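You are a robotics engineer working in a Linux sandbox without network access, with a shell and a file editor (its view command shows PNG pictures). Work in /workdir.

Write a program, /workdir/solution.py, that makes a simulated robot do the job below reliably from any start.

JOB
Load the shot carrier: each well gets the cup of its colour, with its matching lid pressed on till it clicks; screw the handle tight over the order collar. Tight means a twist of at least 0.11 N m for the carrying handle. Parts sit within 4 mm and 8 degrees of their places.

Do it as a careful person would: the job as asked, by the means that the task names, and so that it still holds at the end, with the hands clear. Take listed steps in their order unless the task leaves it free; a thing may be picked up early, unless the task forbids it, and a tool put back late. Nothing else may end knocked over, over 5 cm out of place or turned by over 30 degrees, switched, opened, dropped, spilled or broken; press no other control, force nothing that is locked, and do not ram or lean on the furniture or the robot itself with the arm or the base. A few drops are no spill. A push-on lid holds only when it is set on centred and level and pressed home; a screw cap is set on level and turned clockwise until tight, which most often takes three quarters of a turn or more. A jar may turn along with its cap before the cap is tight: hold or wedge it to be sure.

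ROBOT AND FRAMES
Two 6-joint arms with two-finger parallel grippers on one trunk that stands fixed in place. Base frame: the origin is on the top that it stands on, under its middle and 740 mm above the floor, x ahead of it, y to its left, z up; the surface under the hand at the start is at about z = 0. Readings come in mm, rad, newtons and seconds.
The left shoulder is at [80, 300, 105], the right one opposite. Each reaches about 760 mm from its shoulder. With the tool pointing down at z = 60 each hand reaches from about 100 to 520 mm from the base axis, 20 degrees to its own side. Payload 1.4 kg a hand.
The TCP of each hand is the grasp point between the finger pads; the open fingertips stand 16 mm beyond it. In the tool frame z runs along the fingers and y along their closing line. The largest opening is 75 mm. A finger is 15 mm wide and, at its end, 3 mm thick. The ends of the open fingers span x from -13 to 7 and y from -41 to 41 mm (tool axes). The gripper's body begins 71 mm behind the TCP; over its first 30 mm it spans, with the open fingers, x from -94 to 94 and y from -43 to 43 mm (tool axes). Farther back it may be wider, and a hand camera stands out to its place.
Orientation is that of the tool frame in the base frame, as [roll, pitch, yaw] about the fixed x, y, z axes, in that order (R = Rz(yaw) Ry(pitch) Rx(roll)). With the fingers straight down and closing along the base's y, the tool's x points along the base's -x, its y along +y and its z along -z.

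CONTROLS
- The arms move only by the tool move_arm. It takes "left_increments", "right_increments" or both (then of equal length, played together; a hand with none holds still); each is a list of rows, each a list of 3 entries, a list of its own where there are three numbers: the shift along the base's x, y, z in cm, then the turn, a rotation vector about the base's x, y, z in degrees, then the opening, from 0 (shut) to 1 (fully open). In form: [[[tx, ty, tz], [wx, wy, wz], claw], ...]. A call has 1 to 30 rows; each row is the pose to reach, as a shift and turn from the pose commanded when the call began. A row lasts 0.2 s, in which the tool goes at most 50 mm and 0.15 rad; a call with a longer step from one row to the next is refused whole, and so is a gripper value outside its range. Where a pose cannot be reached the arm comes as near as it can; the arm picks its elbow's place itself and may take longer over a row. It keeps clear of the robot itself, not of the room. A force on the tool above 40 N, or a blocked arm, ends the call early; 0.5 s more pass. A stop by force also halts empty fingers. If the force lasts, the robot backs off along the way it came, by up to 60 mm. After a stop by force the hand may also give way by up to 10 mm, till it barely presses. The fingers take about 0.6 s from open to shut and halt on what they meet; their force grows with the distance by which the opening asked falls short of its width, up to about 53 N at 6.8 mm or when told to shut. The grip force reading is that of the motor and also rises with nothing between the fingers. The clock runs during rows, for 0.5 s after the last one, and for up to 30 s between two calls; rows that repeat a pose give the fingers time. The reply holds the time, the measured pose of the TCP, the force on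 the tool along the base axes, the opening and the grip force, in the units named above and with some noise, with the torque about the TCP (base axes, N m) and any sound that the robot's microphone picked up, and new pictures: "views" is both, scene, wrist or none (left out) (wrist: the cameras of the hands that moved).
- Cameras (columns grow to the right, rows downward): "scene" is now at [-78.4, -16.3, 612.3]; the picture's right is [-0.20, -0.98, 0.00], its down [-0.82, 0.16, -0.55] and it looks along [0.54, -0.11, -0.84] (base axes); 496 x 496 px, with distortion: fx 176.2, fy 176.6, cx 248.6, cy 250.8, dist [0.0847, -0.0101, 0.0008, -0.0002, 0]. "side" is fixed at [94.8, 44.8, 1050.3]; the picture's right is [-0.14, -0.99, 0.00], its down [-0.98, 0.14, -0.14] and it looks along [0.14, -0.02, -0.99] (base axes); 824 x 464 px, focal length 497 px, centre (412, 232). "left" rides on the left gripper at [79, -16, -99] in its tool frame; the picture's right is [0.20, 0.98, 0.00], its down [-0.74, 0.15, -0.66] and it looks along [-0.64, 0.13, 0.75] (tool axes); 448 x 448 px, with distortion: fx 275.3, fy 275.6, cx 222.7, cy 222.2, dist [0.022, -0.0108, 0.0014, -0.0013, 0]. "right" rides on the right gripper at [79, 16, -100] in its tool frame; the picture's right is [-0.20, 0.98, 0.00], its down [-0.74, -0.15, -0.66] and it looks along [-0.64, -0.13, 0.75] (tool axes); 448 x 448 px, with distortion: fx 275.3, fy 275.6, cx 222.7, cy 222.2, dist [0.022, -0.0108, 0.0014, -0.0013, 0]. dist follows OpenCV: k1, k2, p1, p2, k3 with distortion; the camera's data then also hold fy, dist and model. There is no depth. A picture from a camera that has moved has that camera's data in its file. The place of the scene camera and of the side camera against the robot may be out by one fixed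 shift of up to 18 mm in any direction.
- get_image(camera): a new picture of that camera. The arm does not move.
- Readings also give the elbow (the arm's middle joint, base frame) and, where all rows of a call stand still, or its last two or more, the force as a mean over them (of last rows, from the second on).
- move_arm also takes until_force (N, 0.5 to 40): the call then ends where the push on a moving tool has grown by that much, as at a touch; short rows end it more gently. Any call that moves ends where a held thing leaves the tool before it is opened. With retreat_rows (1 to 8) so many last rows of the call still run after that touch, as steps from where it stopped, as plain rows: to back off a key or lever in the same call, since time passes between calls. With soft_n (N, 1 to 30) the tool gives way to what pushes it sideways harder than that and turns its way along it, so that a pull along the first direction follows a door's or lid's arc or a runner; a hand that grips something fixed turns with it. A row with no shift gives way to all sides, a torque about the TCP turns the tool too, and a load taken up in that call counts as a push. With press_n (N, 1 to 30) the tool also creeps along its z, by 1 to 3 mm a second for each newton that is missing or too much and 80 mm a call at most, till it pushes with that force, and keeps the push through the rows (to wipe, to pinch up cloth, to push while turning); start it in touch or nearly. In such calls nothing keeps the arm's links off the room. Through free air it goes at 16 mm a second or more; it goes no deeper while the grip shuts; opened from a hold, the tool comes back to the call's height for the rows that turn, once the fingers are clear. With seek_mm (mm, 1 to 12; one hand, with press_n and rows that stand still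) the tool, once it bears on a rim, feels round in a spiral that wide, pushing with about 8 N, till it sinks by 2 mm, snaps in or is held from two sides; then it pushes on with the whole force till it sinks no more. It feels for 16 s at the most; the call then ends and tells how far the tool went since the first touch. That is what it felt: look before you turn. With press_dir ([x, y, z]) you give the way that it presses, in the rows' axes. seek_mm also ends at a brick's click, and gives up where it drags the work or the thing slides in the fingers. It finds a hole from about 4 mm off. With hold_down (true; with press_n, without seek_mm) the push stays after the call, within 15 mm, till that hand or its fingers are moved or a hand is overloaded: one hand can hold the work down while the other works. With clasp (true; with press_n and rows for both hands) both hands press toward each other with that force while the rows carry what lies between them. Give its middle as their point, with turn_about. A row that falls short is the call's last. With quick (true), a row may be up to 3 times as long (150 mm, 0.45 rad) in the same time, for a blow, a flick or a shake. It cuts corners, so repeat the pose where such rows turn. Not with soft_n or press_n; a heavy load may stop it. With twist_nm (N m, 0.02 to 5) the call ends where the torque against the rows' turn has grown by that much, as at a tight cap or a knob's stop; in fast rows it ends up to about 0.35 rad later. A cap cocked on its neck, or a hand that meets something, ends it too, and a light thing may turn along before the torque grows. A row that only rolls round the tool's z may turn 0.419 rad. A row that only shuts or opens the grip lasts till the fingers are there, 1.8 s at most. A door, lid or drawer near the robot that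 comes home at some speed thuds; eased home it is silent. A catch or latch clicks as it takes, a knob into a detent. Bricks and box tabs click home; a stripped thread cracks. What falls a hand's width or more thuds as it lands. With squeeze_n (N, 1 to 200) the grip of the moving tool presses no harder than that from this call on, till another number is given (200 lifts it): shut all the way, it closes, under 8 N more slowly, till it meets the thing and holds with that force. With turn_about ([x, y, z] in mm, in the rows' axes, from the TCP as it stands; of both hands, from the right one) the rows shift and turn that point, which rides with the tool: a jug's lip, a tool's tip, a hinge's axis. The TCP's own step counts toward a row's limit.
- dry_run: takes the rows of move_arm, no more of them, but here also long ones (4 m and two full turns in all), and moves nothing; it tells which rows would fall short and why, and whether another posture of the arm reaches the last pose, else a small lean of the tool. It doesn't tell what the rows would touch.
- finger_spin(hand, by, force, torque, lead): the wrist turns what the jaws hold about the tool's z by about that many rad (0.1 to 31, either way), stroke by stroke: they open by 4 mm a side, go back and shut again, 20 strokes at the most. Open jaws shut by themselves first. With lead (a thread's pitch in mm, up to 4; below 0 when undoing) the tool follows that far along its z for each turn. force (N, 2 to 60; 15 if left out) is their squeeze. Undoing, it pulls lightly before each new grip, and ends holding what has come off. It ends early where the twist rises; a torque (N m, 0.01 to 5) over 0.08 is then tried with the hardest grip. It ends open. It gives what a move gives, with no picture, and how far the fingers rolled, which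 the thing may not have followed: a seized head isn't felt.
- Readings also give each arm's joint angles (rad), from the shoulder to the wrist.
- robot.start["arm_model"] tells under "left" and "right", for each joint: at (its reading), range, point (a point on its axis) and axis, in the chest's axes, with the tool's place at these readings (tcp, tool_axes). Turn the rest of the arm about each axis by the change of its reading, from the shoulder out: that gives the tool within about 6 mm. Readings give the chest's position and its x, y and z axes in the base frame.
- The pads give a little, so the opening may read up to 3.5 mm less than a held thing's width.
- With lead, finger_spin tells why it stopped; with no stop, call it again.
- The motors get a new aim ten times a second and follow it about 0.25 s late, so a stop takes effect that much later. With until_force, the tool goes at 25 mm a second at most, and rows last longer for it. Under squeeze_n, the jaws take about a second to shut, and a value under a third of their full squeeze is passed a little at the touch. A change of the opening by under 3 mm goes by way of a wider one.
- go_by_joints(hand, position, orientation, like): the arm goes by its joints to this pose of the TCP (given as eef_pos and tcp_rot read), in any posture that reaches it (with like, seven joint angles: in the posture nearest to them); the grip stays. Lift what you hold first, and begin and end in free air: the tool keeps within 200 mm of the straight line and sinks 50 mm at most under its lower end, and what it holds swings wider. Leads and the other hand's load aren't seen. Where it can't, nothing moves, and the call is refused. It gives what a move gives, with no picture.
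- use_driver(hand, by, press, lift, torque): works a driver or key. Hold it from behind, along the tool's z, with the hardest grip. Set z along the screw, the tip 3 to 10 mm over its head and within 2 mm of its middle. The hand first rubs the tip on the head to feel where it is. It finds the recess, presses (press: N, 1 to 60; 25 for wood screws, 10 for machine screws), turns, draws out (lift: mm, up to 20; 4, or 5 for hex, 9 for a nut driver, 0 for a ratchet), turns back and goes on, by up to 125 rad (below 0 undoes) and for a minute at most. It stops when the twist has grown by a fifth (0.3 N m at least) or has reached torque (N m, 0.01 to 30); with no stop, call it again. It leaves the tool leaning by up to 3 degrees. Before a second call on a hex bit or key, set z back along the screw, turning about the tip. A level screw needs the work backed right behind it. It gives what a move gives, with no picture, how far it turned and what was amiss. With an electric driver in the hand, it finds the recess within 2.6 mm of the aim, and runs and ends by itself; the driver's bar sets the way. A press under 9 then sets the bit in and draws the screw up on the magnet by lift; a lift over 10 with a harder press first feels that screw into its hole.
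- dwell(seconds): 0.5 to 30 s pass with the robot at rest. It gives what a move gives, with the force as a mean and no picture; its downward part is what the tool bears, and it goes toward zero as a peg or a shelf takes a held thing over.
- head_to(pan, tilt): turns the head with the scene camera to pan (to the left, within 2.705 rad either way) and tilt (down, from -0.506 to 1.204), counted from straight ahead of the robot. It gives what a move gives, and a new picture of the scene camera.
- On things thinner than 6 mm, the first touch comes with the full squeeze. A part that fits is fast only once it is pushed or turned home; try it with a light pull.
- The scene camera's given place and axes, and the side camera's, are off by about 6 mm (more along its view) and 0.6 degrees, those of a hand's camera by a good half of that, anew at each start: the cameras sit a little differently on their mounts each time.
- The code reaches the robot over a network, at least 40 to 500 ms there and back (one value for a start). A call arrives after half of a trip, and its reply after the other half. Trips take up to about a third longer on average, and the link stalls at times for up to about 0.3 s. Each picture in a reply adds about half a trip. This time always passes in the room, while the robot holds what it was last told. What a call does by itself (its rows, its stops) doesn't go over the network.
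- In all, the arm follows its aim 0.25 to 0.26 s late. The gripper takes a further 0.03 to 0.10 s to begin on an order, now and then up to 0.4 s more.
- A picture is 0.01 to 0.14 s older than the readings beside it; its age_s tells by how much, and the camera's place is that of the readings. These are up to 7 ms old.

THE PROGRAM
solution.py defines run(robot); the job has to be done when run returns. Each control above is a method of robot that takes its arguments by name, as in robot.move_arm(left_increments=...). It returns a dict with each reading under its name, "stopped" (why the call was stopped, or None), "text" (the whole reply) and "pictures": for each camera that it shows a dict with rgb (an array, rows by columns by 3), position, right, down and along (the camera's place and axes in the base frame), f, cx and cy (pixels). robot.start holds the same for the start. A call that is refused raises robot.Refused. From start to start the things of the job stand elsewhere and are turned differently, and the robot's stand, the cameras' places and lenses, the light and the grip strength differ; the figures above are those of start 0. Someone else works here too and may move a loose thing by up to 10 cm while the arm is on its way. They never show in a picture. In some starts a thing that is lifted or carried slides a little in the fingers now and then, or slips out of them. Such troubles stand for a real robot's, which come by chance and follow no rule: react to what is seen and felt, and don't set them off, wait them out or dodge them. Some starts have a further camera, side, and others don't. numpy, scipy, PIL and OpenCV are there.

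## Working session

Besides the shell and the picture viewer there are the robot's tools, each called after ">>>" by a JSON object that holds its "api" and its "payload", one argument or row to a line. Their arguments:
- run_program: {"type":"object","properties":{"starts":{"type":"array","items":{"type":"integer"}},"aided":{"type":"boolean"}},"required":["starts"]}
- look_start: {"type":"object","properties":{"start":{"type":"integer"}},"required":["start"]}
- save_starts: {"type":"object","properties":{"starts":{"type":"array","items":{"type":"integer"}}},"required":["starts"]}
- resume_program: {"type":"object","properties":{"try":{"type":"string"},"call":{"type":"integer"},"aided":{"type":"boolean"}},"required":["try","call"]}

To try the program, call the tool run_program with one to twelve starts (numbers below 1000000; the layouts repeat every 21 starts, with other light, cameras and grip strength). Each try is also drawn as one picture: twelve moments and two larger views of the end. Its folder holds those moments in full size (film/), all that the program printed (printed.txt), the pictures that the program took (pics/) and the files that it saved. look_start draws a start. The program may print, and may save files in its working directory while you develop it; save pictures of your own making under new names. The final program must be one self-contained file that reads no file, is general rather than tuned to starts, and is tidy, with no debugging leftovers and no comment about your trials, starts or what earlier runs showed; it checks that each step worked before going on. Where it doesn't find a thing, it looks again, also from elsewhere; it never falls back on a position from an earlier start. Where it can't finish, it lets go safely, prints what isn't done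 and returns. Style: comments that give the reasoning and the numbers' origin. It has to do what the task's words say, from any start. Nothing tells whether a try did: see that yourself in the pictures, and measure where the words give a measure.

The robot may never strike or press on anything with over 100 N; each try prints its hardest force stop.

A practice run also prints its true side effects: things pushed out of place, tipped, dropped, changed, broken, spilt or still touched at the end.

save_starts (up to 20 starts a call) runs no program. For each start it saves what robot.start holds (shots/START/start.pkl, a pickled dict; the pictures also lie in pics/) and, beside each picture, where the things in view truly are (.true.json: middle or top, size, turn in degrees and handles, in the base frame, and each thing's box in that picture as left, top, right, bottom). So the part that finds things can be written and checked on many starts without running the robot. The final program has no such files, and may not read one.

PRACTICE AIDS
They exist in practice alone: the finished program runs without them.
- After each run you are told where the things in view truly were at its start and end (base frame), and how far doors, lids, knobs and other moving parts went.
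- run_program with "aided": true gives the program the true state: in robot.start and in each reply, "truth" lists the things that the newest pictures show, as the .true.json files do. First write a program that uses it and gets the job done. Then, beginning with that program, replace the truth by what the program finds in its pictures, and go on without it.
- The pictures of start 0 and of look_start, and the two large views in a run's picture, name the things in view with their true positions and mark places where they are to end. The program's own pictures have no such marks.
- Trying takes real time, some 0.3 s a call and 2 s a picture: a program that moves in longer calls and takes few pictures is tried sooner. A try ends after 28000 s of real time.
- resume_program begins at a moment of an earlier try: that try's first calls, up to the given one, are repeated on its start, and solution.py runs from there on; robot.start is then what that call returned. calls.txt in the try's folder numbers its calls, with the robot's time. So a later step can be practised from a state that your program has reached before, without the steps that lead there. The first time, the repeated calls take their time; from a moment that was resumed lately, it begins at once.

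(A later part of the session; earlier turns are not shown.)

```bash
cd /workdir; cat src/i_hands.py src/i_reach.py
```

```text
# ---------------------------------------------------------------------------- picking and placing

# How each kind is held: the height on its axis that comes to (x, z) of the tool frame, and the squeeze.
# A cup hangs by its rim with the fingertips still above the well's ring; the collar is taken by its upper half.
Hold = namedtuple("Hold", "height x z squeeze")
HOLDS = {"cup": Hold(51, -6, -8, 18), "lid": Hold(6, -0.5, 10, 30), "collar": Hold(14, -1, 8, 25),
         "handle": Hold(96, -3, 2, 50)}
Stance = namedtuple("Stance", "cost yaw opening")
Plan = namedtuple("Plan", "cost arm tilt take put")
OVER_CUPS = CUP_HEIGHT + 10  # fingertips at this height pass over all that stands on the table but the handle
OVER_LOAD = DECK + LID_SEAT + LID_HEIGHT + 10  # and a part's foot at this one, over all on the carrier
SKIM = 12.0  # a held thing aimed this high clears the table although the arm may sag by a centimetre


def hold_pose(thing, foot, yaw, tilt):
    """The tool's pose that holds a thing standing at foot, with the fingertips at least 1.5 mm above that."""
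    hold, axes = HOLDS[thing.kind], tool_axes(yaw, tilt)
    pose = Pose(foot + hold.height * UP - axes @ [hold.x, 0, hold.z], axes)
    return pose.raised(max(0, foot[2] + 1.5 - tip_height(pose)))


def tip_height(pose):
    return pose(FINGER[:3])[:, 2].min()


def hover_height(thing, pose):
    """How far above a holding pose the hand stops to look."""
    return max(OVER_CUPS, thing.place[2] + thing.height + 10) - tip_height(pose)


def least_share(thing):
    """How much of its outline a thing shows at least; the handle's chrome shaft mirrors the table behind it."""
    return 0.3 if thing.kind == "handle" else 0.45


def longest_run(stances):
    """The most stances that follow each other without a gap in yaw."""
    gaps = np.nonzero(np.diff([s.yaw for s in stances]) > 11 * DEG)[0] + 1
    return max((stances[a:b] for a, b in zip([0, *gaps], [*gaps, len(stances)])), key=len)


class Hands(Survey):
    """Takes things and sets them down."""

    target = None  # the thing that a hand last went for

    def stances(self, arm, thing, foot, tilt, openings, lift, widest=120, least_margin=0.03):
        """Each way to hold a thing at foot, and `lift` above it, turned up to `widest` degrees from the arm."""
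        gap = self.obstacles(arm, [thing], later=True)
        found = []
        for turn in range(-widest, widest + 1, 10):
            yaw = self.bearing(arm, foot) + turn * DEG
            pose = hold_pose(thing, foot, yaw, tilt)
            joints = arm.joints_for(pose)
            margin = min(joint_margin(joints), joint_margin(arm.joints_for(pose.raised(lift))))
            if margin < least_margin:
                continue
            clear_when_shut = gap(arm_balls(arm, joints, 2 * thing.radius + 5))
            for opening in openings:
                clear = min(gap(arm_balls(arm, joints, opening)), clear_when_shut)
                if clear > 1:
                    cost = (turn / 45) ** 2 + 60 / min(clear, 20) + 0.3 / min(margin, 0.15)
                    found.append(Stance(cost + 0.3 * (openings[0] - opening), yaw, opening))
        return found

    def choose(self, thing, goal, screwing=False):
        """The best arm and stances to take a thing and to set its foot down at goal, or None."""
        openings = [min(WIDE, 2 * thing.radius + spare) for spare in (24, 11)]
        plans = []
        # Next to an arm's own foot the fingers have to point backward, which will do for a place on the table.
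        for arm, tilt in itertools.product(self.arms.values(), np.arange(0 if goal[2] else -40, 56, 5) * DEG):
            hover = hover_height(thing, hold_pose(thing, thing.place, 0, tilt))
            take = min(self.stances(arm, thing, thing.place, tilt, openings, hover), default=None)
            if take is None:
                continue
            take = take._replace(cost=take.cost + 20 * len(self.crowding(thing)))
            if screwing:  # from the anticlockwise end of as long a stroke as there is room for
                run = longest_run(self.stances(arm, thing, goal, tilt, openings[:1], OVER_LOAD - goal[2], 60, 0.07))
                put = run[-1]._replace(cost=100 / len(run)) if len(run) > 3 else None
            else:
                lift = OVER_LOAD - goal[2] if goal[2] else hover
                put = min(self.stances(arm, thing, goal, tilt, [2 * thing.radius + 5], lift), default=None)
            if put:  # at about 15 degrees the camera sees the held thing and its place best
                plans.append(Plan(take.cost + put.cost + (tilt / DEG - 15) ** 2 / 80, arm, tilt, take, put))
        return min(plans, key=lambda plan: plan.cost, default=None)

    def locate(self, view, thing, span):
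        """Update a thing's place from a view, which must show it within about `span` of where it was."""
        def fit_from(start):
            return fit_outline(view, thing.solids, guess, (span, span, 3), 0, start=start)

        guess = Pose(thing.place)
        places = thing.place * [1, 1, 0] + grid(*[np.arange(-span, span + 1, 3)] * 2, [0])
        fit = best_fit(map(fit_from, (guess, Pose(best_place([view], part_probes(thing), places, (3, 3, 0))[0]))))
        # A cup's rim has two edges, and a fit may lock onto the wrong one: try nearer, farther, higher and lower.
        sight = unit(fit.pose(thing.height * UP) - view.pose.p)
        fit = best_fit([fit] + [fit_from(fit.pose.shifted(far * sight + up * UP)) for far, up in grid([-5, 5], [-1.5, 1.5])])
        log("locate", thing.name, fit.share, fit.count, (fit.pose.p - thing.place).round(1), fit.pose.p.round(1), true_miss(self, thing.name, fit.pose.p))  # DEV
        keep("locate", view=view, solids=thing.solids, pose=fit.pose, name=thing.name, guess=guess, span=span)  # DEV
        if fit.share < least_share(thing) or fit.count < 25:
            raise Failed(f"the {thing.name} is not where it was")
        thing.place = fit.pose.p
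        return fit.share  # DEV

    def grasp(self, thing, plan, wary=True):
        """Go down round a thing in three stages, looking after each, and shut the fingers on it."""
        def goal():
            return hold_pose(thing, thing.place, plan.take.yaw, plan.tilt)

        arm, self.target = plan.arm, thing
        self.park(self.other(arm))
        self.travel(arm, goal().raised(hover_height(thing, goal())))
        view = self.hand_view(arm)
        self.locate(view, thing, 15)
        for stray in self.strays(view, thing) if wary else ():
            log("stray", stray.name)  # DEV
            self.seek(stray)
            raise Failed(f"the {stray.name} was in the way")
        arm.opening = plan.take.opening
        for height in (thing.place[2] + thing.height + 4 - tip_height(goal()), 0):
            arm.settle(goal().raised(height))
            self.locate(arm.look(), thing, 3)
        log("grasp miss", (goal().p - arm.pose.p).round(2))  # DEV
        if norm(goal().p - arm.pose.p) > 1.5:
            arm.settle(goal())
        self.shut(arm, thing, Pose(thing.place, rot_z(plan.take.yaw)))

    def shut(self, arm, thing, pose):
        """Grip a thing that is at this pose."""
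        arm.grasp = arm.grip = arm.pose.inverse() * pose
        arm.grasp.p[1] = 0  # the fingers draw it to their middle
        arm.set_opening(0, squeeze_n=HOLDS[thing.kind].squeeze)
        arm.held, thing.seat = thing, None
        log("gripped", arm.width, arm.reply[arm.hand + "_grip_force"])  # DEV
        if not arm.is_holding():
            raise Failed(f"the fingers shut to {arm.width:.0f} mm on the {thing.name}")

    def crowding(self, thing):
        """The taller neighbours that a thing could catch on as it is lifted."""
        return [t for t in self.loose_things()
                if t.height > thing.height and norm((t.place - thing.place)[:2]) < t.berth + thing.radius + 5]

    def pick(self, thing, plan, wary=True):
        arm = plan.arm
        away = unit(sum(((thing.place - t.place) * [1, 1, 0] for t in self.crowding(thing)), np.zeros(3)))
        self.grasp(thing, plan, wary)
        arm.glide(arm.aim().shifted((hover_height(thing, arm.pose) - 3) * UP + 12 * away), step=8)
        self.measure_grip(arm, arm.look())

    def measure_grip(self, arm, view):
        """See how the held thing sits between the fingers, and mask it in the view."""
        def fit_from(start, slide_sd, swing_sd, roll_sd=1):
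            return fit_outline(held, thing.solids, Pose(), (2, 0.5, slide_sd), np.array([roll_sd, swing_sd, 1]) * DEG,
                               pivot=pivot.p, start=start)

        thing, held = arm.held, view.unmasked()
        if not arm.is_holding():
            raise Failed(f"the {thing.name} slipped out of the fingers")
        for other in self.things.values():
            if other.kind == "cup" and thing.kind == "lid" and other.colour == thing.colour:  # their edges look alike
                hide_solids(held, [Solid("plain", other.radius, 0, other.height)], Pose(other.place))
            elif other.seat is not None and (other.place - arm.pose.p)[:2] @ unit((view.pose.p - arm.pose.p)[:2]) > 25:
                hide_solids(held, other.solids, Pose(other.place))
        held.pose, pivot = arm.grasp.inverse() * arm.mount, Pose(HOLDS[thing.kind].height * UP)
        fit = fit_from(arm.grasp.inverse() * arm.grip, 2, 0.3 if thing.kind == "lid" else 3)
        # It may also have slid down or swung between the pads; a cup, held by its rim alone, may slide on one side.
        starts = [pivot * Pose(-down * UP, rot_y(swing * DEG)) * pivot.inverse()
                  for down, swing in grid([0, 6, 12, 19], [-8, 0, 8])]
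        slid = best_fit(fit_from(start, 12, 5, 4 if thing.kind == "cup" else 1) for start in starts) if fit.share < 0.72 else fit
        grip = arm.grasp * fit.pose
        if slid.merit > max(fit.merit + 0.1, least_share(thing) + 0.2) and slid.count > 1.15 * fit.count:
            log("slid", fit.share, slid.share)  # DEV
            fit, grip = slid, arm.grasp * slid.pose
            arm.grasp = grip
        log("grip", thing.name, arm.width, fit.share, fit.count, (grip.p - arm.grip.p).round(1), (rotvec(grip.R @ arm.grip.R.T) / DEG).round(1), true_miss(self, thing.name, arm.pose(grip.p)))  # DEV
        held.pose = arm.mount  # DEV
        keep("grip", view=held, solids=thing.solids, pose=grip, name=thing.name, guess=arm.grip)  # DEV
        arm.last_share = fit.share  # DEV
        if fit.share > least_share(thing) + 0.05:
            arm.grip = grip
            if fit.pose.p[2] < -13:
                raise Failed(f"the {thing.name} has slid to the fingertips")
        elif fit.count and fit.share < least_share(thing) - 0.1:
            raise Failed(f"the {thing.name} does not sit in the fingers as it was taken")
        hide_solids(view, thing.solids, arm.pose * arm.grip)

    def lower(self, arm, goal, height):
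        """Shake the held thing down toward `height` above goal; returns how high it stays."""
        arm.glide(goal.raised(height), step=1.5, shake=0.7, calm=5)
        log("lowered to", height, (rot_z(-yaw_and_tilt(goal.R)[0]) @ (arm.pose(arm.grip.p) - goal(arm.grip.p))).round(1), arm.reply[arm.hand + "_force"], true_miss(self, arm.held.name, goal(arm.grip.p)))  # DEV
        return arm.pose.p[2] - goal.p[2]

    def let_go(self, arm):
        """Open just enough to clear the thing, and rise until the fingertips are above it."""
        thing = arm.held
        thing.place = arm.pose(arm.grip.p)
        arm.set_opening(2 * thing.radius + 6)
        arm.held = None
        arm.glide(arm.aim().raised(thing.place[2] + thing.height + 12 - tip_height(arm.pose)), step=3, shake=0.5)
        log("let go", thing.name, true_miss(self, thing.name, thing.place))  # DEV

    def free_spots(self, thing):
        """Places with room for the fingers, nearest first; between the arms and the things there is surely table."""
        known = [arm_base(hand) for hand in SIDE] + [self.carrier.p] + [t.place for t in self.things.values()]
        table = cv2.convexHull(np.float32(known)[:, :2].copy())
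        spots = np.array([s for s in grid(np.arange(150, 600, 30), np.arange(-420, 421, 30), [0])
                          if cv2.pointPolygonTest(table, tuple(s[:2]), False) > 0])
        room = [norm((spots - t.place)[:, :2]) - t.radius for t in self.things.values() if t is not thing]
        room += [norm(spots - self.carrier.p) - 79, -self.leaflet.inverse()(spots)[:, 0]]
        spots = spots[np.min(room, axis=0) > thing.radius + 25]
        return spots[np.argsort(norm(spots - thing.place))]

    def set_down(self, arm, spot, yaw):
        goal = Pose(spot, rot_z(yaw)) * arm.grip.inverse()
        self.travel(arm, goal.raised(25))
        self.ground(arm, goal)

    def ground(self, arm, goal):
        """Lower the held thing until the table holds it up, at about goal, and let go."""
        thing = arm.held
        arm.settle(goal.raised(SKIM))
        for depth in (4, 9, 14):
            if self.lower(arm, goal, -depth) > 2.5 - depth:
                break
        self.let_go(arm)
        thing.place[2] = 0

    def rearrange(self, moved, tightest, wanted, limit):
        """Set a thing down elsewhere, so that the plan which `wanted` makes costs less than limit.

        False if no place will do, or if taking the thing would cost more than `tightest`.
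        """
        home, choices = moved.place, []
        spots = self.free_spots(moved)
        for spot in spots[::len(spots) // 14 + 1]:
            first = self.choose(moved, spot)
            moved.place = spot
            second = first and first.take.cost < tightest and wanted()
            moved.place = home
            if second and second.cost < limit:
                choices.append((first.cost / 2 + second.cost + norm(spot - home) / 200, first, spot))
        if choices:
            _, plan, spot = min(choices, key=lambda choice: choice[0])
            log("relay", moved.name, spot, plan.arm.hand, plan.tilt / DEG)  # DEV
            self.pick(moved, plan)
            self.set_down(plan.arm, spot, plan.put.yaw)
            self.rise(plan.arm)
        return bool(choices)

    def free_hand(self, arm):
        """After a mishap: put back on the table what the hand still holds, and lift it clear."""
        thing = arm.held
        if thing:  # a move ends where the thing leaves the fingers
            thing.place = arm.pose(arm.grip.p) * [1, 1, 0]
        if arm.is_holding() and thing.turned:
            self.let_go(arm)
        elif arm.is_holding():
            tilt = yaw_and_tilt(arm.grip.R.T)[1]
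            choices = [(stance.cost + norm(spot - thing.place) / 50, stance.yaw, tuple(spot))
                       for spot in self.free_spots(thing)[:40]
                       for stance in self.stances(arm, thing, spot, tilt, [2 * thing.radius + 6], 45)]
            if not choices:
                raise Failed(f"there is no room to put the {thing.name} down")
            _, yaw, spot = min(choices)
            self.set_down(arm, spot, yaw)
        arm.held = None
        self.rise(arm)

    def withdraw(self, arm):
        try:
            self.free_hand(arm)
            self.park(arm)
        except (Failed, self.robot.Refused) as error:
            print(f"The {arm.hand} hand is not clear: {error}.")


# ---------------------------------------------------------------------------- things at the edge of reach

# The joint margin with the elbow 10 degrees from straight.  Nearer to it, friction reads as a large force.
STRETCHED = 0.01


class Reaching(Hands):
    """Brings nearer what is too far away to be taken from above."""

    def distance(self, thing):
        return min(norm((thing.place - arm.base)[:2]) for arm in self.arms.values())

    def pinch_pose(self, arm, thing):
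        """The pose that gets the fingertips farthest round the top of a thing, and how far short of its middle they end."""
        gap, yaw = self.obstacles(arm, [thing], later=True), self.bearing(arm, thing.place)
        spare = [0, 0, 3 - thing.place[2], 0]  # the camera's ball is a little larger than the camera
        for short, tilt in grid(np.arange(-5, 45, 2), np.arange(35, 75) * DEG):  # leaning till the camera nears the table
            axes = tool_axes(yaw, tilt)
            pose = Pose(thing.place + 0.85 * (thing.height - 3) * UP - short * heading(yaw) - axes @ FINGER[0], axes)
            joints = arm.joints_for(pose)
            if joint_margin(joints) > 2 * STRETCHED and gap(arm_balls(arm, joints, WIDE) + spare) > 0:
                log("pinch", short, tilt / DEG, joints)  # DEV
                return pose, short
        raise Failed(f"no arm reaches the {thing.name}")

    def stretch(self, arm, goal):
        arm.creep([arm.aim().toward(goal, share) for share in np.linspace(0.1, 1, 10)])
        arm.settle(goal)

    def pinch_and_draw(self, arm, thing, pose):
        """Pinch a thing with the arm stretched out, and carry it up to 13 cm back, just off the table."""
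        yaw = yaw_and_tilt(pose.R)[0]
        self.stretch(arm, pose.shifted(8 * UP - 35 * heading(yaw)))
        self.locate(arm.look(), thing, 6)
        pose, short = self.pinch_pose(arm, thing)
        if short > thing.radius / 2:
            return
        self.stretch(arm, pose)
        keep("pinch", view=arm.look(), solids=thing.solids, pose=Pose(thing.place), name=thing.name)  # DEV
        log("pinch miss", (pose.p - arm.pose.p).round(1), arm.reply[arm.hand + "_force"])  # DEV
        self.shut(arm, thing, Pose(thing.place, rot_z(yaw)))
        gap, lifted = self.obstacles(arm), Pose([*pose.p[:2], arm.pose.p[2] + SKIM], pose.R)
        way = list(itertools.takewhile(lambda p: gap(arm_balls(arm, arm.reach(p), WIDE, (thing, arm.grip))) > 0,
                                       [lifted.shifted(-back * heading(yaw)) for back in range(2, 133, 10)]))
        if not way:
            raise Failed(f"there is no room to draw the {thing.name} nearer")
        arm.glide(way[0], step=2, shake=0.5)
        arm.creep(way)
        self.ground(arm, way[-1].raised(-SKIM))

    def sliding_way(self, arm, thing):
        """The poses that lead down beside a thing, those that slide it and lead up again, and where it then stands."""
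        def behind(place):
            for hook in np.arange(20, -13, -1) * DEG:
                axes = tool_axes(self.bearing(arm, place) + side * hook, 78 * DEG) @ rot_z(side * 90 * DEG)
                pose = Pose(place + 26 * UP - axes @ [5 + thing.radius, 0, 6], axes)  # so low that a cup cannot tip
                if joint_margin(arm.joints_for(pose)) > STRETCHED:
                    return pose
            return None

        def way_down(pose):
            """From a level hand in free air to just beside the thing."""
            yaw = self.bearing(arm, pose.p)
            beside = pose.shifted(rot_z(yaw) @ [-3, -18 * side, 0])
            above = beside.shifted(140 * UP - 90 * heading(yaw))
            level = Pose(above.p, tool_axes(yaw, 62 * DEG))
            return [a.toward(b, share) for a, b in ((level, above), (above, beside)) for share in np.linspace(0, 1, 14)]

        def has_room(place):
            """For the hand now, and for the fingers that will pinch the thing there."""
            pose = behind(place)
            return (pose and all(gap(arm_balls(arm, arm.reach(p), 0)) > 0 for p in way_down(pose) + [pose])
                    and all(norm(t.place - place) >= min(t.radius + thing.radius + 35, norm(t.place - thing.place))
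                            for t in self.things.values()))

        side, gap, places = -SIDE[arm.hand], self.obstacles(arm, [thing]), [thing.place]
        while len(places) <= 22 and has_room(places[-1]):
            places.append(places[-1] + 4 * behind(places[-1]).R[:, 0])
        if len(places) < 6:
            raise Failed(f"no hand can get beside the {thing.name} to slide it nearer")
        pushes = [behind(place) for place in places[:-1]]
        down = way_down(pushes[0])
        onward = [down[-1].toward(pushes[0], share) for share in (0.25, 0.5, 0.75)] + pushes
        return down, onward + way_down(pushes[-1])[::-1], places[-2]

    def slide_aside(self, arm, thing):
        """Slide a thing up to 8 cm toward the other arm and a little inward, with the edge of the shut fingers.

        Rolled onto its side, the hand has its camera out of the table's way and reaches 3 cm farther.
        """
        down, _, _ = self.sliding_way(arm, thing)
        self.travel(arm, down[0])
        arm.set_opening(0)
        arm.creep(down[:-1])
        try:
            arm.settle(down[-2])
            self.locate(arm.look(), thing, 6)
            down, onward, end = self.sliding_way(arm, thing)
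        except Failed:
            arm.creep(down[-2::-1])
            raise
        self.stretch(arm, down[-1])
        log("beside", (down[-1].p - arm.pose.p).round(1), arm.reply[arm.hand + "_force"], end)  # DEV
        arm.creep(onward)
        thing.place = end
        log("slid aside", len(onward) - 31, true_miss(self, thing.name, end))  # DEV

    def can_fetch(self, arm, thing):
        try:
            return self.pinch_pose(arm, thing)[1] < thing.radius / 3 or bool(self.sliding_way(arm, thing))
        except Failed:
            return False

    def bring_nearer(self, thing):
        arm = min(self.arms.values(), key=lambda a: (not self.can_fetch(a, thing), norm(thing.place - a.base)))
        self.target = thing
        self.park(self.other(arm))
        view = self.look_at(arm, thing.place)
        if view is None:
            raise Failed(f"no arm gets near the {thing.name}")
        self.locate(view, thing, 15)
        pose, _ = self.pinch_pose(arm, thing)
        closer = Pose(pose.p + 55 * UP - 70 * heading(self.bearing(arm, pose.p)), pose.R @ rot_y(10 * DEG))
        self.travel(arm, closer)
        arm.settle(closer)
        self.locate(arm.look(), thing, 6)
        pose, short = self.pinch_pose(arm, thing)
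        if short < thing.radius / 3:  # farther off, a round thing would be squeezed out forward
            self.pinch_and_draw(arm, thing, pose)
        else:
            self.slide_aside(arm, thing)
        thing.place[2] = 0
        self.rise(arm)
```

```bash
cd /workdir; cat src/h_survey.py; cat dev/t93.py; cat dev/t94.py; cat dev/t92.py
```

```text
# ---------------------------------------------------------------------------- looking round

class Survey(Room):
    """Fills the room with what the cameras show, and keeps it up to date."""

    def __init__(self, robot):
        super().__init__({hand: Arm(robot, hand) for hand in SIDE})
        self.robot = robot
        self.table = learn_table(robot.start["pictures"]["scene"])

    def bearing(self, arm, place):
        x, y, _ = place - arm.base
        return np.arctan2(y, x)

    def go_to_first(self, arm, poses, margin=25):
        """Travel to the first of these poses that is ahead of the mast, within reach and well above everything."""
        gap = self.obstacles(arm, tall=True)
        for pose in poses:
            joints = arm.joints_for(pose)
            if pose.p[0] > 40 and joint_margin(joints) > 0.04 and gap(arm_balls(arm, joints, WIDE)) > margin:
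                try:
                    arm.follow(self.route(arm, pose, effort=3))
                except Failed:
                    continue
                return pose
        return None

    def rise(self, arm):
        """Straight up until the fingers are above everything, leaning the hand as far as that takes; empty fingers open."""
        height = max([HANDLE_HEIGHT] + [t.place[2] + t.height for t in self.things.values()]) + 50
        for lean in range(0, 50, 5) if arm.pose.p[2] < height - 5 else ():
            pose = Pose([*arm.pose.p[:2], height], arm.pose.R @ rot_y(-lean * DEG))
            if min(joint_margin(arm.joints_for(arm.aim().toward(pose, share))) - 0.1 * share for share in (0.2, 0.5, 1)) > 0:
                arm.glide(pose)
                break
        if arm.width < WIDE - 2 and not arm.held:
            arm.set_opening(WIDE)

    def park(self, arm):
        """Fold the arm up, as far to its own side as the wall lets it."""
        foot = arm_base(arm.hand) * [1, 1, 0]
        poses = [Pose(foot + radius * heading(bearing) + 170 * UP, tool_axes(bearing, 15 * DEG))
                 for bearing in SIDE[arm.hand] * DEG * np.array([30, 15, 0, -15, -30, -45]) for radius in (200, 160)]
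        if min(norm(pose.p - arm.pose.p) for pose in poses) > 12:
            self.go_to_first(arm, poses)
        arm.parked = arm.joints

    def hide_robot(self, view, arms):
        for arm in arms:
            hide_arm(view, arm)
        for x, y, radius, top in self.fixtures()[1:]:  # the mast leans away from the table and hides none of it
            hide_solids(view, [Solid("plain", radius + 4, 0, top)], Pose([x, y, 0]))
        return view

    def scene_view(self):
        picture = self.robot.get_image(camera="scene")["pictures"]["scene"]
        return self.hide_robot(View(picture, self.table), self.arms.values())

    def hand_view(self, arm):
        return self.hide_robot(arm.look(), [self.other(arm)])

    def view_poses(self, arm, place, turn, tilt, height=150):
        """Poses from which the camera has a place in the clear half of its picture, the nearest to the wish first."""
        for less, more, higher in sorted(itertools.product((0, 0.3, 0.6, 1), range(0, 41, 8), {150 - height, 0, 40, 90}),
                                         key=lambda c: 40 * c[0] + c[1] + abs(c[2]) / 3):
            lean = (tilt + more) * DEG
            if lean < 52 * DEG:
                axes = tool_axes(self.bearing(arm, place) + (1 - less) * turn * DEG, lean)
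                eye = axes @ arm.mount.p + height * UP + higher * UP
                ray = axes @ rot_y(-21 * DEG) @ UP
                yield Pose(place * [1, 1, 0] - (eye - ray * (eye[2] - DECK) / ray[2]) * [1, 1, 0] + (height + higher) * UP, axes)

    def look_at(self, arm, place, turn=0, tilt=0, height=150):
        """A view of a place, or None if the arm cannot get one."""
        return self.go_to_first(arm, self.view_poses(arm, place, turn, tilt, height)) and self.hand_view(arm)

    def calibrate(self, arm):
        """Fit the arm's errors to the carrier, seen in postures that differ in every joint; returns views of all the table."""
        views, seen = [], []
        solids = carrier_solids(self.wells)
        for turn, tilt in ((0, 12), (45, 0), (50, 28), (0, 34), (-50, 28), (-45, 0), (0, -8)):
            view = self.look_at(arm, self.carrier.p, turn, tilt)
            if view is None:
                continue
            views.append(view)
            rough = find_carrier(view, self.wells, self.carrier.p)[0]
            fit = fit_outline(view, solids, rough, 30, 5 * DEG, (9, 6, 4, 3, 2, 2))
            log("calibration view", arm.hand, turn, tilt, fit.share, fit.count, (fit.pose.p - self.carrier.p).round(1))  # DEV
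            if fit.share > 0.6 and fit.count > 150 and (not seen or norm(fit.pose.p - self.carrier.p) < 25):
                seen.append((view.joints, self.carrier, view.pose.inverse() * fit.pose))
                arm.calibrate(seen)
        if len(seen) < 3:
            return []
        views += self.sweep(arm)
        for _ in range(2):  # the camera's place and its turn depend on each other
            arm.locate_camera(views)
            arm.calibrate(seen)
        log("calibrated", arm.hand, arm.left_over.round(1), (arm.error / ERROR_SD).round(2))  # DEV
        for view in views:
            view.pose = arm.pose_at(view.joints) * arm.mount
        return views

    def sweep(self, arm):
        """Pictures of the table all round an arm."""
        foot = arm_base(arm.hand) * [1, 1, 0]
        views = []
        for bearing in SIDE[arm.hand] * DEG * np.array([-65, -35, -5, 25]):
            pose = self.go_to_first(arm, [Pose(foot + radius * heading(bearing) + 180 * UP, tool_axes(bearing, tilt * DEG))
                                          for radius, tilt in ((215, 10), (215, 17), (160, 20))])
            if pose:
                views.append(self.hand_view(arm))
        return views

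    def is_open_table(self, places, thing):
        """Which of these places a thing could stand at."""
        x, y, _ = self.leaflet.inverse()(places).T
        free = (x < LEAFLET_TO_WALL) & ((x < 0) | (np.abs(y) > LEAFLET_HALF))
        reach = np.min([norm((places - a.base)[:, :2]) for a in self.arms.values()], axis=0)
        free &= (reach > (90 if thing.kind == "handle" else 70)) & (reach < 880)  # an arm's foot is as black as the knob
        free &= (places[:, 0] > -20) & (norm(places - self.carrier.p) > 70 + thing.radius)
        for *middle, radius, _ in self.fixtures():
            free &= norm(places[:, :2] - middle) > radius + 10
        for t in self.things.values():
            if t is not thing:
                free &= norm((places - t.place)[:, :2]) > 0.7 * (t.radius + thing.radius)
        return free

    def hide_known(self, views, but=None):
        """Mask the carrier and the known things, so that they are not taken for the one that is sought."""
        for view in views:
            hide_solids(view, self.loaded_solids(but), self.carrier)
            for thing in self.loose_things():
                if thing is not but:
                    hide_solids(view, thing.solids, Pose(thing.place))
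        return views

    def identify(self, views, wanted):
        """Enter the wanted things that the views show, the surest first; return the scores of all."""
        def search(thing):
            return find_part(views, thing, lambda places: self.is_open_table(places, thing))

        self.hide_known(views)
        found, scores = {t: search(t) for t in wanted}, {}
        while found:
            thing = max(found, key=lambda t: found[t][1])
            thing.place, scores[thing] = found.pop(thing)
            log("found", thing.name, thing.place.round(), round(scores[thing], 2), true_miss(self, thing.name, thing.place))  # DEV
            if scores[thing] > SEEN:
                self.things[thing.name] = thing
                self.hide_known(views)
                found.update({t: search(t) for t in found if t.colour == thing.colour})
        return scores

    def close_views(self, place, height):
        """Views of a place and 10 cm round it from three sides, by the nearer arm as far as it can.

        A view in which the robot stands before or behind a thing of this height does not count.
        """
        def is_new(eye):
            return all(unit(eye - place) @ unit(view.pose.p - place) < np.cos(15 * DEG) for view in views)

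        def count():
            return sum(sample(view.hidden, view.project(place + disc(20, height))[None]).mean() < 0.3 for view in views)

        views = []
        for arm in sorted(self.arms.values(), key=lambda a: norm(a.base - place)):
            if count() < 2:
                self.park(self.other(arm))
                for turn in (45, 0, -45, 90, -90):
                    poses = (pose for pose in self.view_poses(arm, place, turn, 0, 180) if is_new(pose(arm.mount.p)))
                    if count() < 3 and self.go_to_first(arm, poses):
                        views.append(self.hand_view(arm))
        return views

    def wide_views(self):
        views = []
        for arm in self.arms.values():
            self.park(self.other(arm))
            views += self.sweep(arm)
            self.park(arm)
        return views + [self.scene_view()]

    def seek(self, thing):
        """Look for a thing round its last place, then all over the table; only a close look counts."""
        def allowed(places):
            return self.is_open_table(places, thing) & np.all([norm(places - p) > 30 for p in refuted], axis=0)

        wide, refuted = [], []
        for _ in range(4):
            close = self.hide_known(self.close_views(thing.place, thing.height), thing)
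            place, score = find_part(close, thing, lambda p: self.is_open_table(p, thing) & (norm(p - thing.place) < 140))
            log("seek", thing.name, len(wide), len(close), place.round(), score, true_miss(self, thing.name, place))  # DEV
            keep("seek", views=close, job=self, name=thing.name)  # DEV
            if score > SEEN and any_shows(close, thing, place):
                thing.place, self.things[thing.name] = place, thing
                return
            refuted.append(thing.place)
            wide = (wide or self.hide_known(self.wide_views(), thing)) + close
            place, score = find_part(wide, thing, allowed)
            log("seek wide", place.round(), score, true_miss(self, thing.name, place))  # DEV
            if score < SEEN / 2:
                break
            thing.place = place
        thing.place = refuted[0]
        raise Failed(f"the {thing.name} is nowhere to be seen")

    def strays(self, view, target):
        """The loose things that a view shows near the target, away from where they were."""
        def is_stray(thing):
            def allowed(places):
                moved = norm(places - thing.place)
                return (moved > 25) & (moved < 120) & (norm(places - target.place) < 130) & self.is_open_table(places, thing)
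            place, score = find_part([view], thing, allowed)
            return score > 0.7 and any_shows([view], thing, place)

        self.hide_known([view])
        return [t for t in self.loose_things() if t is not target and is_stray(t)]

    def spot_leaflet(self):
        """Find the leaflet, which marks the wall.  It scores about 2.4, or 1.5 behind an arm; other things score under 1."""
        pan, tilt = self.robot.start["head pan, tilt"]
        views = []
        for turn in (0.5, -0.5, 0):
            views.append(self.scene_view())
            self.leaflet, score = find_leaflet(views)
            log("leaflet", self.leaflet.p, score)  # DEV
            if score > 1.7:
                return
            self.robot.head_to(pan=pan + turn, tilt=tilt)
        if score < 1:
            raise Failed("the leaflet is nowhere to be seen")

    def spot_carrier(self):
        """The carrier's pose and wells as the head sees them, or else the hands."""
        carrier, wells, score = find_carrier(self.scene_view(), self.wells)
        log("carrier", carrier.p, score)  # DEV
        if score < SEEN:
            carrier, wells, score = max((find_carrier(view, self.wells) for view in self.wide_views()), key=lambda f: f[2])
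            log("carrier search", carrier.p, score)  # DEV
        if score < SEEN:
            raise Failed("the carrier is nowhere to be seen")
        return carrier, wells

    def look_round(self):
        for arm in self.arms.values():
            self.rise(arm)
        self.spot_leaflet()
        for arm in self.arms.values():
            self.park(arm)
        self.carrier, self.wells = self.spot_carrier()
        views = []
        for arm in self.arms.values():
            for _ in range(3):
                own = self.calibrate(arm)
                self.park(arm)
                carrier, _ = self.spot_carrier()
                if own and norm(carrier.p - self.carrier.p) < 12:
                    break
                log("carrier moved", carrier.p, self.carrier.p, len(own))  # DEV
                self.carrier = carrier  # the landmark was moved meanwhile
            else:
                raise Failed(f"the {arm.hand} camera does not see the carrier well")
            views += own
        self.leaflet, _ = find_leaflet(views, self.leaflet)
        views.append(self.scene_view())
        wanted = [Thing(kind, colour, np.zeros(3)) for kind in ("cup", "lid") for colour in COLOURS]
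        wanted += [Thing(kind, None, np.zeros(3)) for kind in ("collar", "handle", "stand")]
        keep("survey", views=views, job=self)  # DEV
        for thing, score in self.identify(views, wanted).items():
            if score < SURE and self.belongs(thing):
                self.seek(thing)


from t41 import *
import multiprocessing as mp, copy
kind=sys.argv[2]
def case(n,k):
    job=world(n,Job); rng=np.random.default_rng(1000*n+k)
    seats=list(job.seats().items()); i=7 if kind=='handle' else 1+k%3
    for name,seat in seats[:i]: th=job.things[name]; th.seat=seat; th.place=job.carrier(seat)
    th=job.things.pop(seats[i][0])
    for _ in range(500):
        foot=th.place+(job.carrier.p-th.place)*rng.uniform(0,0.5)+np.r_[rng.normal(size=2)*15,0]; a=rng.uniform(0,TURN)
        lying=lying_pose(th,foot+(96 if kind=='handle' else 40)*heading(a),a); pts=lying(np.outer(np.linspace(0,th.height,5),UP))*[1,1,0]
        if job.is_open_table(pts,th).all() and (norm(pts-job.carrier.p)>81+th.radius).all() and all((norm(pts-t.place)>t.radius+th.radius+2).all() for t in job.loose_things()): break
    return job,th,lying
lib.fit_lying=lambda v,h,l,s:Fit(l,1,99,1)
def one(nk):
    job,th,lying=case(*nk); w=job.best_hold(th,lying,TOPPLED[kind].tilts); p=job.best_hold(th,lying,PLAIN_TILTS); k=lying(TOPPLED[kind].mark*UP); a=np.arctan2(*lying.R[1::-1,2]); th.place=k*[1,1,0]
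    s=f'{nk} '+' '.join(f'{h[0]} r{norm((k-A.base)[:2]):.0f} a{wrap(a-job.bearing(A,k))/DEG:.0f}' for h,A in job.arms.items())
    s+=f' | {w[0]:.0f} {w[1].hand} {np.array(yaw_and_tilt(w[2].R))/DEG} plain {p[0]:.0f}'; t=time.time()
    put=[]; g=job.ground
    job.ground=lambda arm,goal:(put.append(desc(arm,goal)),g(arm,goal))
    try: job.stand_up(th,lying)
    except Failed as e: return s+' FAIL '+str(e)
    return s+' OK '+put[0]+' %.0fs'%(time.time()-t)
if __name__=='__main__':
    with mp.Pool(2) as P:
        for r in P.imap_unordered(one,[(n,k) for k in range(int(sys.argv[1])) for n in range(21)]): print(r,flush=True)
from lib import *
import multiprocessing as mp, os, time, lib
lib.true_rel=lambda n:None
def recs(f):
    with open(f,'rb') as fh:
        while True:
            try: yield pickle.load(fh)
            except Exception: return
R=[]
for run in ('055_start3026','055_start3028','055_start3029','055_start3034'):
    R+=[(run,*r) for r in recs(f'/workdir/runs/{run}/keep.pkl') if r[0]=='find lying'][:2]
R+=[('054_start3031',*r) for r in recs(f'/workdir/runs/054_start3031/keep.pkl') if r[0]=='seek' and r[1] in(204,229)]
def one(i):
    run,tag,n,kw=R[i]
    k=lib._un(kw); job=k['job']; job.__class__=Job; h=job.things.get(k['name']) or Thing('cup',k['name'].split()[0],[0,0,0])
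    views=k['views']; s=f"{run[:3]}:{run[9:]} {n} {h.name} "
    stuff,radius=h.colour,21.6; ring=circle(2*radius,radius,16); d=disc(0.6*radius,radius)
    places = places_showing(job.hide_known(views, h), stuff, radius, h.place); places = places[job.is_open_table(places, h)]
    un=[v.unmasked() for v in views]
    p0,s0=best_place(views,[(d,stuff,1),(ring,stuff,-.8),(ring,'table',.2)],places,(7,7,0))
    near=p0+grid(*[np.arange(-28,29,7)]*2,[0])
    p1,s1=best_place(un,[(disc(.8*radius,radius),stuff,1),(disc(.8*radius,radius),'table',-.5),(disc(.8*radius,radius),'black',-.5)],near,(7,7,0))
    p2,s2=best_place(un,[(disc(.8*radius,radius),stuff,1)],near,(7,7,0))
    out=s+f'{p0[:2].round()} {s0:.2f} {p1[:2].round()} {s1:.2f} {p2[:2].round()} {s2:.2f}'
    for p,span in ((p2,12),):
        F={y:[fit_lying(v,h,lying_pose(h,p,y*DEG),span) for v in un[:4]] for y in range(0,360,15)}
        top=sorted(F.items(),key=lambda yf:-sum(f.count*(f.merit>.5) for f in yf[1])); top=top[:1]+[x for x in top if abs(wrap((x[0]-top[0][0])*DEG))>0.8][:1]
        out+='\n    '+' | '.join(f'{y}: '+' '.join(f"{f.merit:.2f}/{f.count}" for f in fs) for y,fs in top)+f' {max(top[0][1],key=lambda f:f.count).pose(22*UP).round()}'
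    return out
if __name__=='__main__':
    with mp.Pool(2) as P:
        for r in P.imap(one,range(len(R))): print(r,flush=True)
from lib import *
import multiprocessing as mp, os, time, lib
lib.true_rel=lambda n:None
R=[r for r in pickle.load(open('/workdir/out/cache_hseek.pkl','rb'))]
def recs(f):
    with open(f,'rb') as fh:
        while True:
            try: yield pickle.load(fh)
            except Exception: return
for run in ('054_start3031','029_start85','054_start3029','054_start3026'):
    R+=[(run,*r) for r in recs(f'/workdir/runs/{run}/keep.pkl') if r[0]=='seek' and 'cup' in r[2]['name']][:6]
sel=eval(sys.argv[1])
def one(i):
    run,tag,n,kw=R[i]
    if not sel(run,tag,n,kw) or not kw['views']: return None
    k=lib._un(kw); job=k['job']; job.__class__=Job; h=job.things.get(k.get('name','handle')) or Thing('handle',None,[0,0,0])
    views=k['views']; t=time.time(); s=f"{run[:3]}:{run[9:]} {tag[:4]} {n} {h.name} "
    if len(views)>6: p=job.find_mark(views,h); return s+f'wide {p} {job.lying_score:.2f}'
    l=job.find_lying(views,h)
    top=sorted(job.lying_fits.items(),key=lambda yf:-sum(f.count for f in yf[1]))
    top=top[:1]+[x for x in top if abs(wrap(x[0]-top[0][0]))>0.6][:1]
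    return s+f"{'LYING' if l else 'no'} {job.lying_score:.2f} "+' | '.join(f'{y/DEG:.0f}: '+' '.join(f"{f.merit:.2f}/{f.count}" for f in fs) for y,fs in top)+f' {time.time()-t:.0f}s'
if __name__=='__main__':
    with mp.Pool(2) as P:
        for r in P.imap(one,range(len(R))):
            if r: print(r,flush=True)
```

```bash
cd /workdir; cat src/j_job.py src/z_run.py; cat dev/t41.py; cat dev/ed.py; cat dev/tp dev/o
```

```text
# ---------------------------------------------------------------------------- the job

PITCH, THREAD = 1.25, 4.0  # M8; the handle first rests on the thread this far above the collar
# How far above its seat each kind meets its counterpart, and how well it has to be centred there.
ENTRY = {"collar": (STUD_TOP - DECK, 0.6), "cup": (WELL_TOP - DECK, 1.0), "lid": (CUP_HEIGHT - LID_SEAT, 0.7),
         "handle": (STUD_TOP - DECK - COLLAR_HEIGHT - THREAD, 0.6)}


class Job(Righting):
    def measure_carrier(self, view):
        """The carrier's pose in a view, if it shows well enough; the room's map follows it."""
        solids = self.loaded_solids()
        fit = fit_outline(view, solids, self.carrier, (4, 4, 2), np.array([0.4, 0.4, 3]) * DEG)
        if fit.share < 0.6:
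            tops = {t.colour: t.seat[2] + t.solids[0].top for kind in ("cup", "lid")
                    for t in self.things.values() if t.kind == kind and t.seat is not None}
            rough = find_carrier(view, self.wells, self.carrier.p, tops)[0]
            moved = fit_outline(view, solids, rough, (10, 10, 2), np.array([0.4, 0.4, 8]) * DEG, (9, 6, 4, 2.5, 2))
            log("carrier search", fit.share, moved.share)  # DEV
            fit = moved if moved.share > fit.share + 0.1 else fit
        log("carrier", fit.share, fit.count, (fit.pose.p - self.carrier.p).round(1), (rotvec(fit.pose.R @ self.carrier.R.T) / DEG).round(1))  # DEV
        keep("carrier", view=view, solids=solids, pose=fit.pose, name="carrier")  # DEV
        if fit.share < 0.45 or fit.count < 40:
            return None
        self.carrier = Pose(fit.pose.p * [1, 1, 0], turn_between(fit.pose.R[:, 2], UP) @ fit.pose.R)
        for thing in self.things.values():
            if thing.seat is not None:
                thing.place = self.carrier(thing.seat)
        return fit.pose

    def shows_seated(self, view, thing):
        """Whether a view shows the thing in its seat, to within the 4 mm that the job allows."""
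        seat, others = thing.seat, [s._replace(stuff="plain") for s in self.loaded_solids(thing)]
        carrier = self.measure_carrier(view) or self.carrier
        fit = fit_outline(view, moved_solids(thing.solids, seat) + others, carrier, 1, 0, (4, 2.5, 2))
        # One picture hardly tells the distance, so only the miss across the line of sight counts.
        miss = norm(np.cross(fit.pose.p - carrier.p, unit(carrier(seat + thing.height * UP) - view.pose.p)))
        log("seated?", thing.name, fit.share, fit.count, miss, true_miss(self, thing.name, carrier(seat)))  # DEV
        keep("seated", view=view, solids=moved_solids(thing.solids, seat) + others, pose=fit.pose, name=thing.name)  # DEV
        return fit.share > 0.45 and miss < 4

    def line_up(self, arm, seat, yaw):
        """Bring the held thing upright to just above a seat; returns the tool's pose that seats it."""
        entry, tolerance = ENTRY[arm.held.kind]
        goal = Pose(self.carrier(seat), rot_z(yaw)) * arm.grip.inverse()
        for _ in range(6):
            far = norm((goal.p - arm.pose.p)[:2]) > 12
            if far:
                self.travel(arm, goal.raised(OVER_LOAD - seat[2] - 3))
            else:
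                arm.settle(goal.raised(entry + 5))
            view = arm.look()
            self.measure_grip(arm, view)
            carrier = self.measure_carrier(view)
            if carrier is None:
                raise Failed("the carrier is not where it was")
            goal = Pose(carrier(seat), rot_z(yaw)) * arm.grip.inverse()
            miss = goal(arm.grip.p) - arm.pose(arm.grip.p)
            log("line up", miss.round(1))  # DEV
            if not far and norm(miss[:2]) < tolerance:
                break
        return goal

    def insert(self, arm, seat, yaw):
        """Lower the held thing into a seat.  Where it stays on a rim or sinks past the seat, it is lifted and aimed anew."""
        entry = ENTRY[arm.held.kind][0]
        beyond = 7 if arm.held.kind == "handle" else 3  # nothing but the thread would hold the handle up
        for nudge in (0, 0, 1.5, -1.5):  # along the line of sight, where the camera is least sure
            goal = self.line_up(arm, seat, yaw).shifted(nudge * heading(yaw))
            entered = entry < 12 or self.lower(arm, goal, entry - 9) < entry - 4
            if entered and -5.5 < self.lower(arm, goal, -beyond) < 4.5:
                return goal
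            arm.glide(goal.raised(entry + 5), step=3, shake=0.7)
        raise Failed(f"the {arm.held.name} does not go into its seat")

    def press(self, arm, goal, clicks):
        """Push the held lid down harder and harder until it clicks, which takes about 12 N."""
        for force in np.arange(4, 27, 2.5):
            skid = norm((arm.pose(arm.grip.p) - goal(arm.grip.p))[:2])
            if arm.clicks > clicks or skid > 5:
                break
            arm.glide(arm.bearing_down(goal, force), step=2, shake=0.7, calm=5)
            log("pressed", force, (rot_z(-yaw_and_tilt(goal.R)[0]) @ (arm.pose(arm.grip.p) - goal(arm.grip.p))).round(1), arm.reply[arm.hand + "_force"], true_miss(self, arm.held.name, goal(arm.grip.p)))  # DEV
        arm.glide(goal, step=6, calm=5)
        if arm.clicks == clicks:
            raise Failed(f"the {arm.held.name} did not click")

    def screw(self, arm, seat):
        """Turn the held handle clockwise about the stud, stroke by stroke, until it is tight.

        The loaded carrier turns along on the table from about 0.15 N m, too near the 0.11 that is asked for.
        So the hand presses it down with 6 N, under which it holds to 0.4 N m.
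        """
        def pose(yaw, push=0):
            proud = max(0, THREAD - handle.turned / TURN * PITCH)
            return arm.bearing_down(Pose(self.carrier(seat) + proud * UP, rot_z(yaw)) * arm.grip.inverse(), push)

        def carrier_turn():
            view, before = arm.look(rows=3), self.carrier
            hide_solids(view, handle.solids, arm.pose * arm.grip)
            self.measure_carrier(view)
            return rotvec(before.R @ self.carrier.R.T)[2]

        handle, twists, dragged, resisted = arm.held, arm.held.twists, 0.0, False
        yaw, tilt = yaw_and_tilt(arm.aim().R)
        run = longest_run(self.stances(arm, handle, self.carrier(seat), tilt, [50], 6, 70, 0.07))
        if len(run) < 3:
            raise Failed("there is no room to turn the handle")
        while handle.turned < 2 * THREAD / PITCH * TURN:
            carrier_turn()
            while yaw > run[0].yaw + 3 * DEG:
                ending = resisted or handle.turned > (THREAD / PITCH - 0.35) * TURN
                step = min(yaw - run[0].yaw, (7 if ending else 24) * DEG)
                push = 6 if ending else min(6, 2 + handle.turned)  # lightly while the thread catches
                arm.send([arm.reach(pose(y, push)) for y in np.linspace(yaw, yaw - step, int(step / (5 * DEG)) + 2)])
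                yaw -= step
                handle.turned += step
                dragged = 0.6 * dragged + carrier_turn()  # fading, so that slow wobble does not add up
                twists.append(arm.reply[arm.hand + "_wrist_torque"][2])
                log("screw", round(handle.turned / DEG), "T", twists[-1], "drag", dragged / DEG, "lag", wrap(yaw_and_tilt(arm.pose.R)[0] - yaw) / DEG, arm.reply[arm.hand + "_force"], true_screw())  # DEV
                # Turning freely, the reading scatters by 0.06 N m about its median.
                if (twists[-1] - np.median(twists)) / 0.26 + dragged / (14 * DEG) > 1:
                    if ending:
                        arm.glide(pose(yaw_and_tilt(arm.pose.R)[0]), step=4)
                        return
                    resisted, dragged = True, 0.0
            arm.glide(pose(yaw), step=4)
            arm.set_opening(50)
            arm.follow([arm.reach(pose(y)) for y in np.linspace(yaw, run[-1].yaw, 22)])
            yaw = run[-1].yaw
            arm.settle(pose(yaw))
            arm.set_opening(0)
            if not arm.is_holding():
                raise Failed("the handle did not stay on the stud")
        raise Failed("the handle does not get tight")

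    def plan_for(self, thing, goal):
        """A plan to take a thing to goal, after bringing it nearer or clearing its neighbours away if need be."""
        def wanted():
            return self.choose(thing, goal, screwing=thing.kind == "handle")

        plan = wanted()
        for _ in range(3):
            if plan is None and self.distance(thing) > 610:
                self.bring_nearer(thing)
                plan = wanted()
        # A hand that leans much sees its place badly; a stance that costs 20 leaves the fingers some 4 mm of room.
        cramped = plan is None or plan.take.cost > 20
        if (cramped or plan.tilt > 32 * DEG) and not thing.turned:
            parts = sorted(filter(self.belongs, self.loose_things()), key=lambda t: norm(t.place - thing.place))
            if any(self.rearrange(t, tightest, wanted, plan.cost - 3 if plan else np.inf)
                   for tightest in ((20,) if plan else (20, 50)) for t in parts[:4 if cramped else 1]):
                plan = wanted()
        if plan is None:
            raise Failed(f"no arm can take the {thing.name} to the carrier")
        log("plan", thing.name, plan.cost, plan.arm.hand, plan.tilt / DEG, plan.take.yaw / DEG, plan.take.opening, plan.put.yaw / DEG)  # DEV
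        return plan

    def mount(self, thing, seat, wary):
        """Take a thing to its seat, fasten it, let go and check that it is there."""
        rest = seat + THREAD * UP * (thing.kind == "handle")
        plan = self.plan_for(thing, self.carrier(rest))
        arm = plan.arm
        if thing.turned:  # already on the thread, so it must not be lifted
            self.grasp(thing, plan._replace(take=plan.put), wary=False)
        else:
            self.pick(thing, plan, wary)
            clicks = arm.clicks
            goal = self.insert(arm, rest, plan.put.yaw)
            if thing.kind == "lid":
                self.press(arm, goal, clicks)
        if thing.kind == "handle":
            keep("screw", job=self, seat=seat, hand=arm.hand)  # DEV
            self.screw(arm, seat)
        thing.seat, thing.fastened = seat, True
        self.let_go(arm)
        arm.opening = WIDE
        if not self.shows_seated(arm.look(rows=2), thing):
            raise Failed(f"the {thing.name} does not show in its seat")

    def recover(self, thing, seat):
        """After a mishap: free the hands and find out whether the thing is in its seat or where else it is."""
        for arm in self.arms.values():
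            self.free_hand(arm)
        if self.target is not thing and self.target in self.loose_things():
            self.seek(self.target)
        if norm((thing.place - self.carrier.p)[:2]) < 90:
            thing.seat = seat
            if any(self.shows_seated(view, thing) for view in self.close_views(self.carrier.p, STUD_TOP)):
                return
        thing.seat = None
        self.seek(thing)
        thing.turned, thing.fastened = 0.0, False

    def seats(self):
        """Each part's seat in the leaflet's order; of one kind the near ones go first, which clears the way to the far ones."""
        seats = {"collar": DECK * UP}
        for kind, height in (("cup", 0), ("lid", LID_SEAT)):
            parts = sorted((self.things[f"{colour} {kind}"] for colour in self.wells), key=self.distance)
            seats.update({t.name: self.wells[t.colour] + height * UP for t in parts})
        return {**seats, "handle": (DECK + COLLAR_HEIGHT) * UP}

    def load(self, thing, seat):
        keep("load", job=self, name=thing.name, seat=seat)  # DEV
        for attempt in range(7):
            try:
                if attempt:
                    self.recover(thing, seat)
                if thing.seat is None or (thing.kind in ("lid", "handle") and not thing.fastened):
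                    self.mount(thing, seat, wary=attempt < 3)
                return
            except (Failed, self.robot.Refused) as error:
                log("FAILED", error)  # DEV
                print(f"Trouble with the {thing.name}: {error}.")
        raise Failed(f"the {thing.name} could not be loaded")


def run(robot):
    robot = Rec(robot)  # DEV
    job, loaded = Job(robot), []
    try:
        job.look_round()
        for name, seat in job.seats().items():
            job.load(job.things[name], seat)
            loaded.append(name)
        twists = job.things["handle"].twists
        print(f"The carrier is loaded: each lid clicked, and the handle took {twists[-1] - np.median(twists):.2f} N m.")
        log("DONE")  # DEV
    except (Failed, robot.Refused) as error:
        parts = ["collar", *(f"{colour} {kind}" for kind in ("cup", "lid") for colour in job.wells or ["any"]), "handle"]
        print(f"Stopped: {error}.  Not loaded: {', '.join(name for name in parts if name not in loaded)}.")
        log("STOPPED", error)  # DEV
    finally:
        for arm in job.arms.values():
            job.withdraw(arm)
from mock import *
import lib
# whole-job planning on the mock, with relays
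ev=[]
lib.log=lambda *a: ev.append('RELAY '+a[1]+str(a[2][:2])) if a[0]=='relay' else ev.append('PINCH') if a[0]=='pinch miss' else ev.append('SLIDE'+str(a[3][:2].round())) if a[0]=='beside' else None
Hands.locate=lambda *a:1; Hands.measure_grip=lambda *a:1; Hands.strays=lambda *a:[]; Arm.is_holding=lambda s: s.held is not None
def whole(job):
    for name,seat in job.seats().items():
        th=job.things[name]; seat=seat+4*UP*(name=='handle')
        try:
            p=job.plan_for(th,job.carrier(seat)); a=p.arm; ev.append(f'{a.hand[0]}{p.tilt/DEG:.0f}/{p.take.cost:.0f}')
            job.pick(th,p); goal=Pose(job.carrier(seat),rot_z(p.put.yaw))*a.grip.inverse(); job.travel(a,goal.raised(OVER_LOAD-seat[2]-3)); a.settle(goal)
            if th.kind=='lid': a.glide(a.bearing_down(goal,26)); a.glide(goal)
            job.let_go(a); a.set_opening(75)
        except Failed as e:
            ev.append('FAIL '+str(e))
            for a in job.arms.values(): a.held=None
        th.seat=seat; th.place=job.carrier(seat)
if __name__=='__main__':
  for n in map(int,sys.argv[1:]) if len(sys.argv)>1 else range(21):
    t=time.time(); ev.clear(); job=world(n,Job); whole(job); print(n,*ev,'%.0fs'%(time.time()-t))
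import glob
def sub(name,old,new,count=1):
    p=glob.glob(f'/workdir/src/{name}*.py')[0]; s=open(p).read()
    assert s.count(old)>=1,('missing',name,old)
    assert count!=1 or s.count(old)==1,('many',name,old)
    open(p,'w').write(s.replace(old,new))
def between(name,a,b,new):
    p=glob.glob(f'/workdir/src/{name}*.py')[0]; s=open(p).read()
    i=s.index(a); j=s.index(b,i+1) if b else len(s)
    open(p,'w').write(s[:i]+new+s[j:])
#!/bin/bash
./o $1 "settle|screw|carrier|line up|snap" | awk '/==/{p=0;print} /TOPPLED/{p=1} p' | cut -c1-${2:-140}
#!/bin/bash
# o run[:start] [grep -v pattern]
r=${1%%:*}; s=${1#*:}; [ "$s" = "$1" ] && s='*'
for f in /workdir/runs/$(printf %03d $r)_start$s/out.txt; do echo "== $f"; sed "s/'//g; s/\.0\b//g; s/, carrier: .*//; s/  */ /g; s/\[ /[/g" $f | grep -Ev "${2:-XXXX}"; done
```

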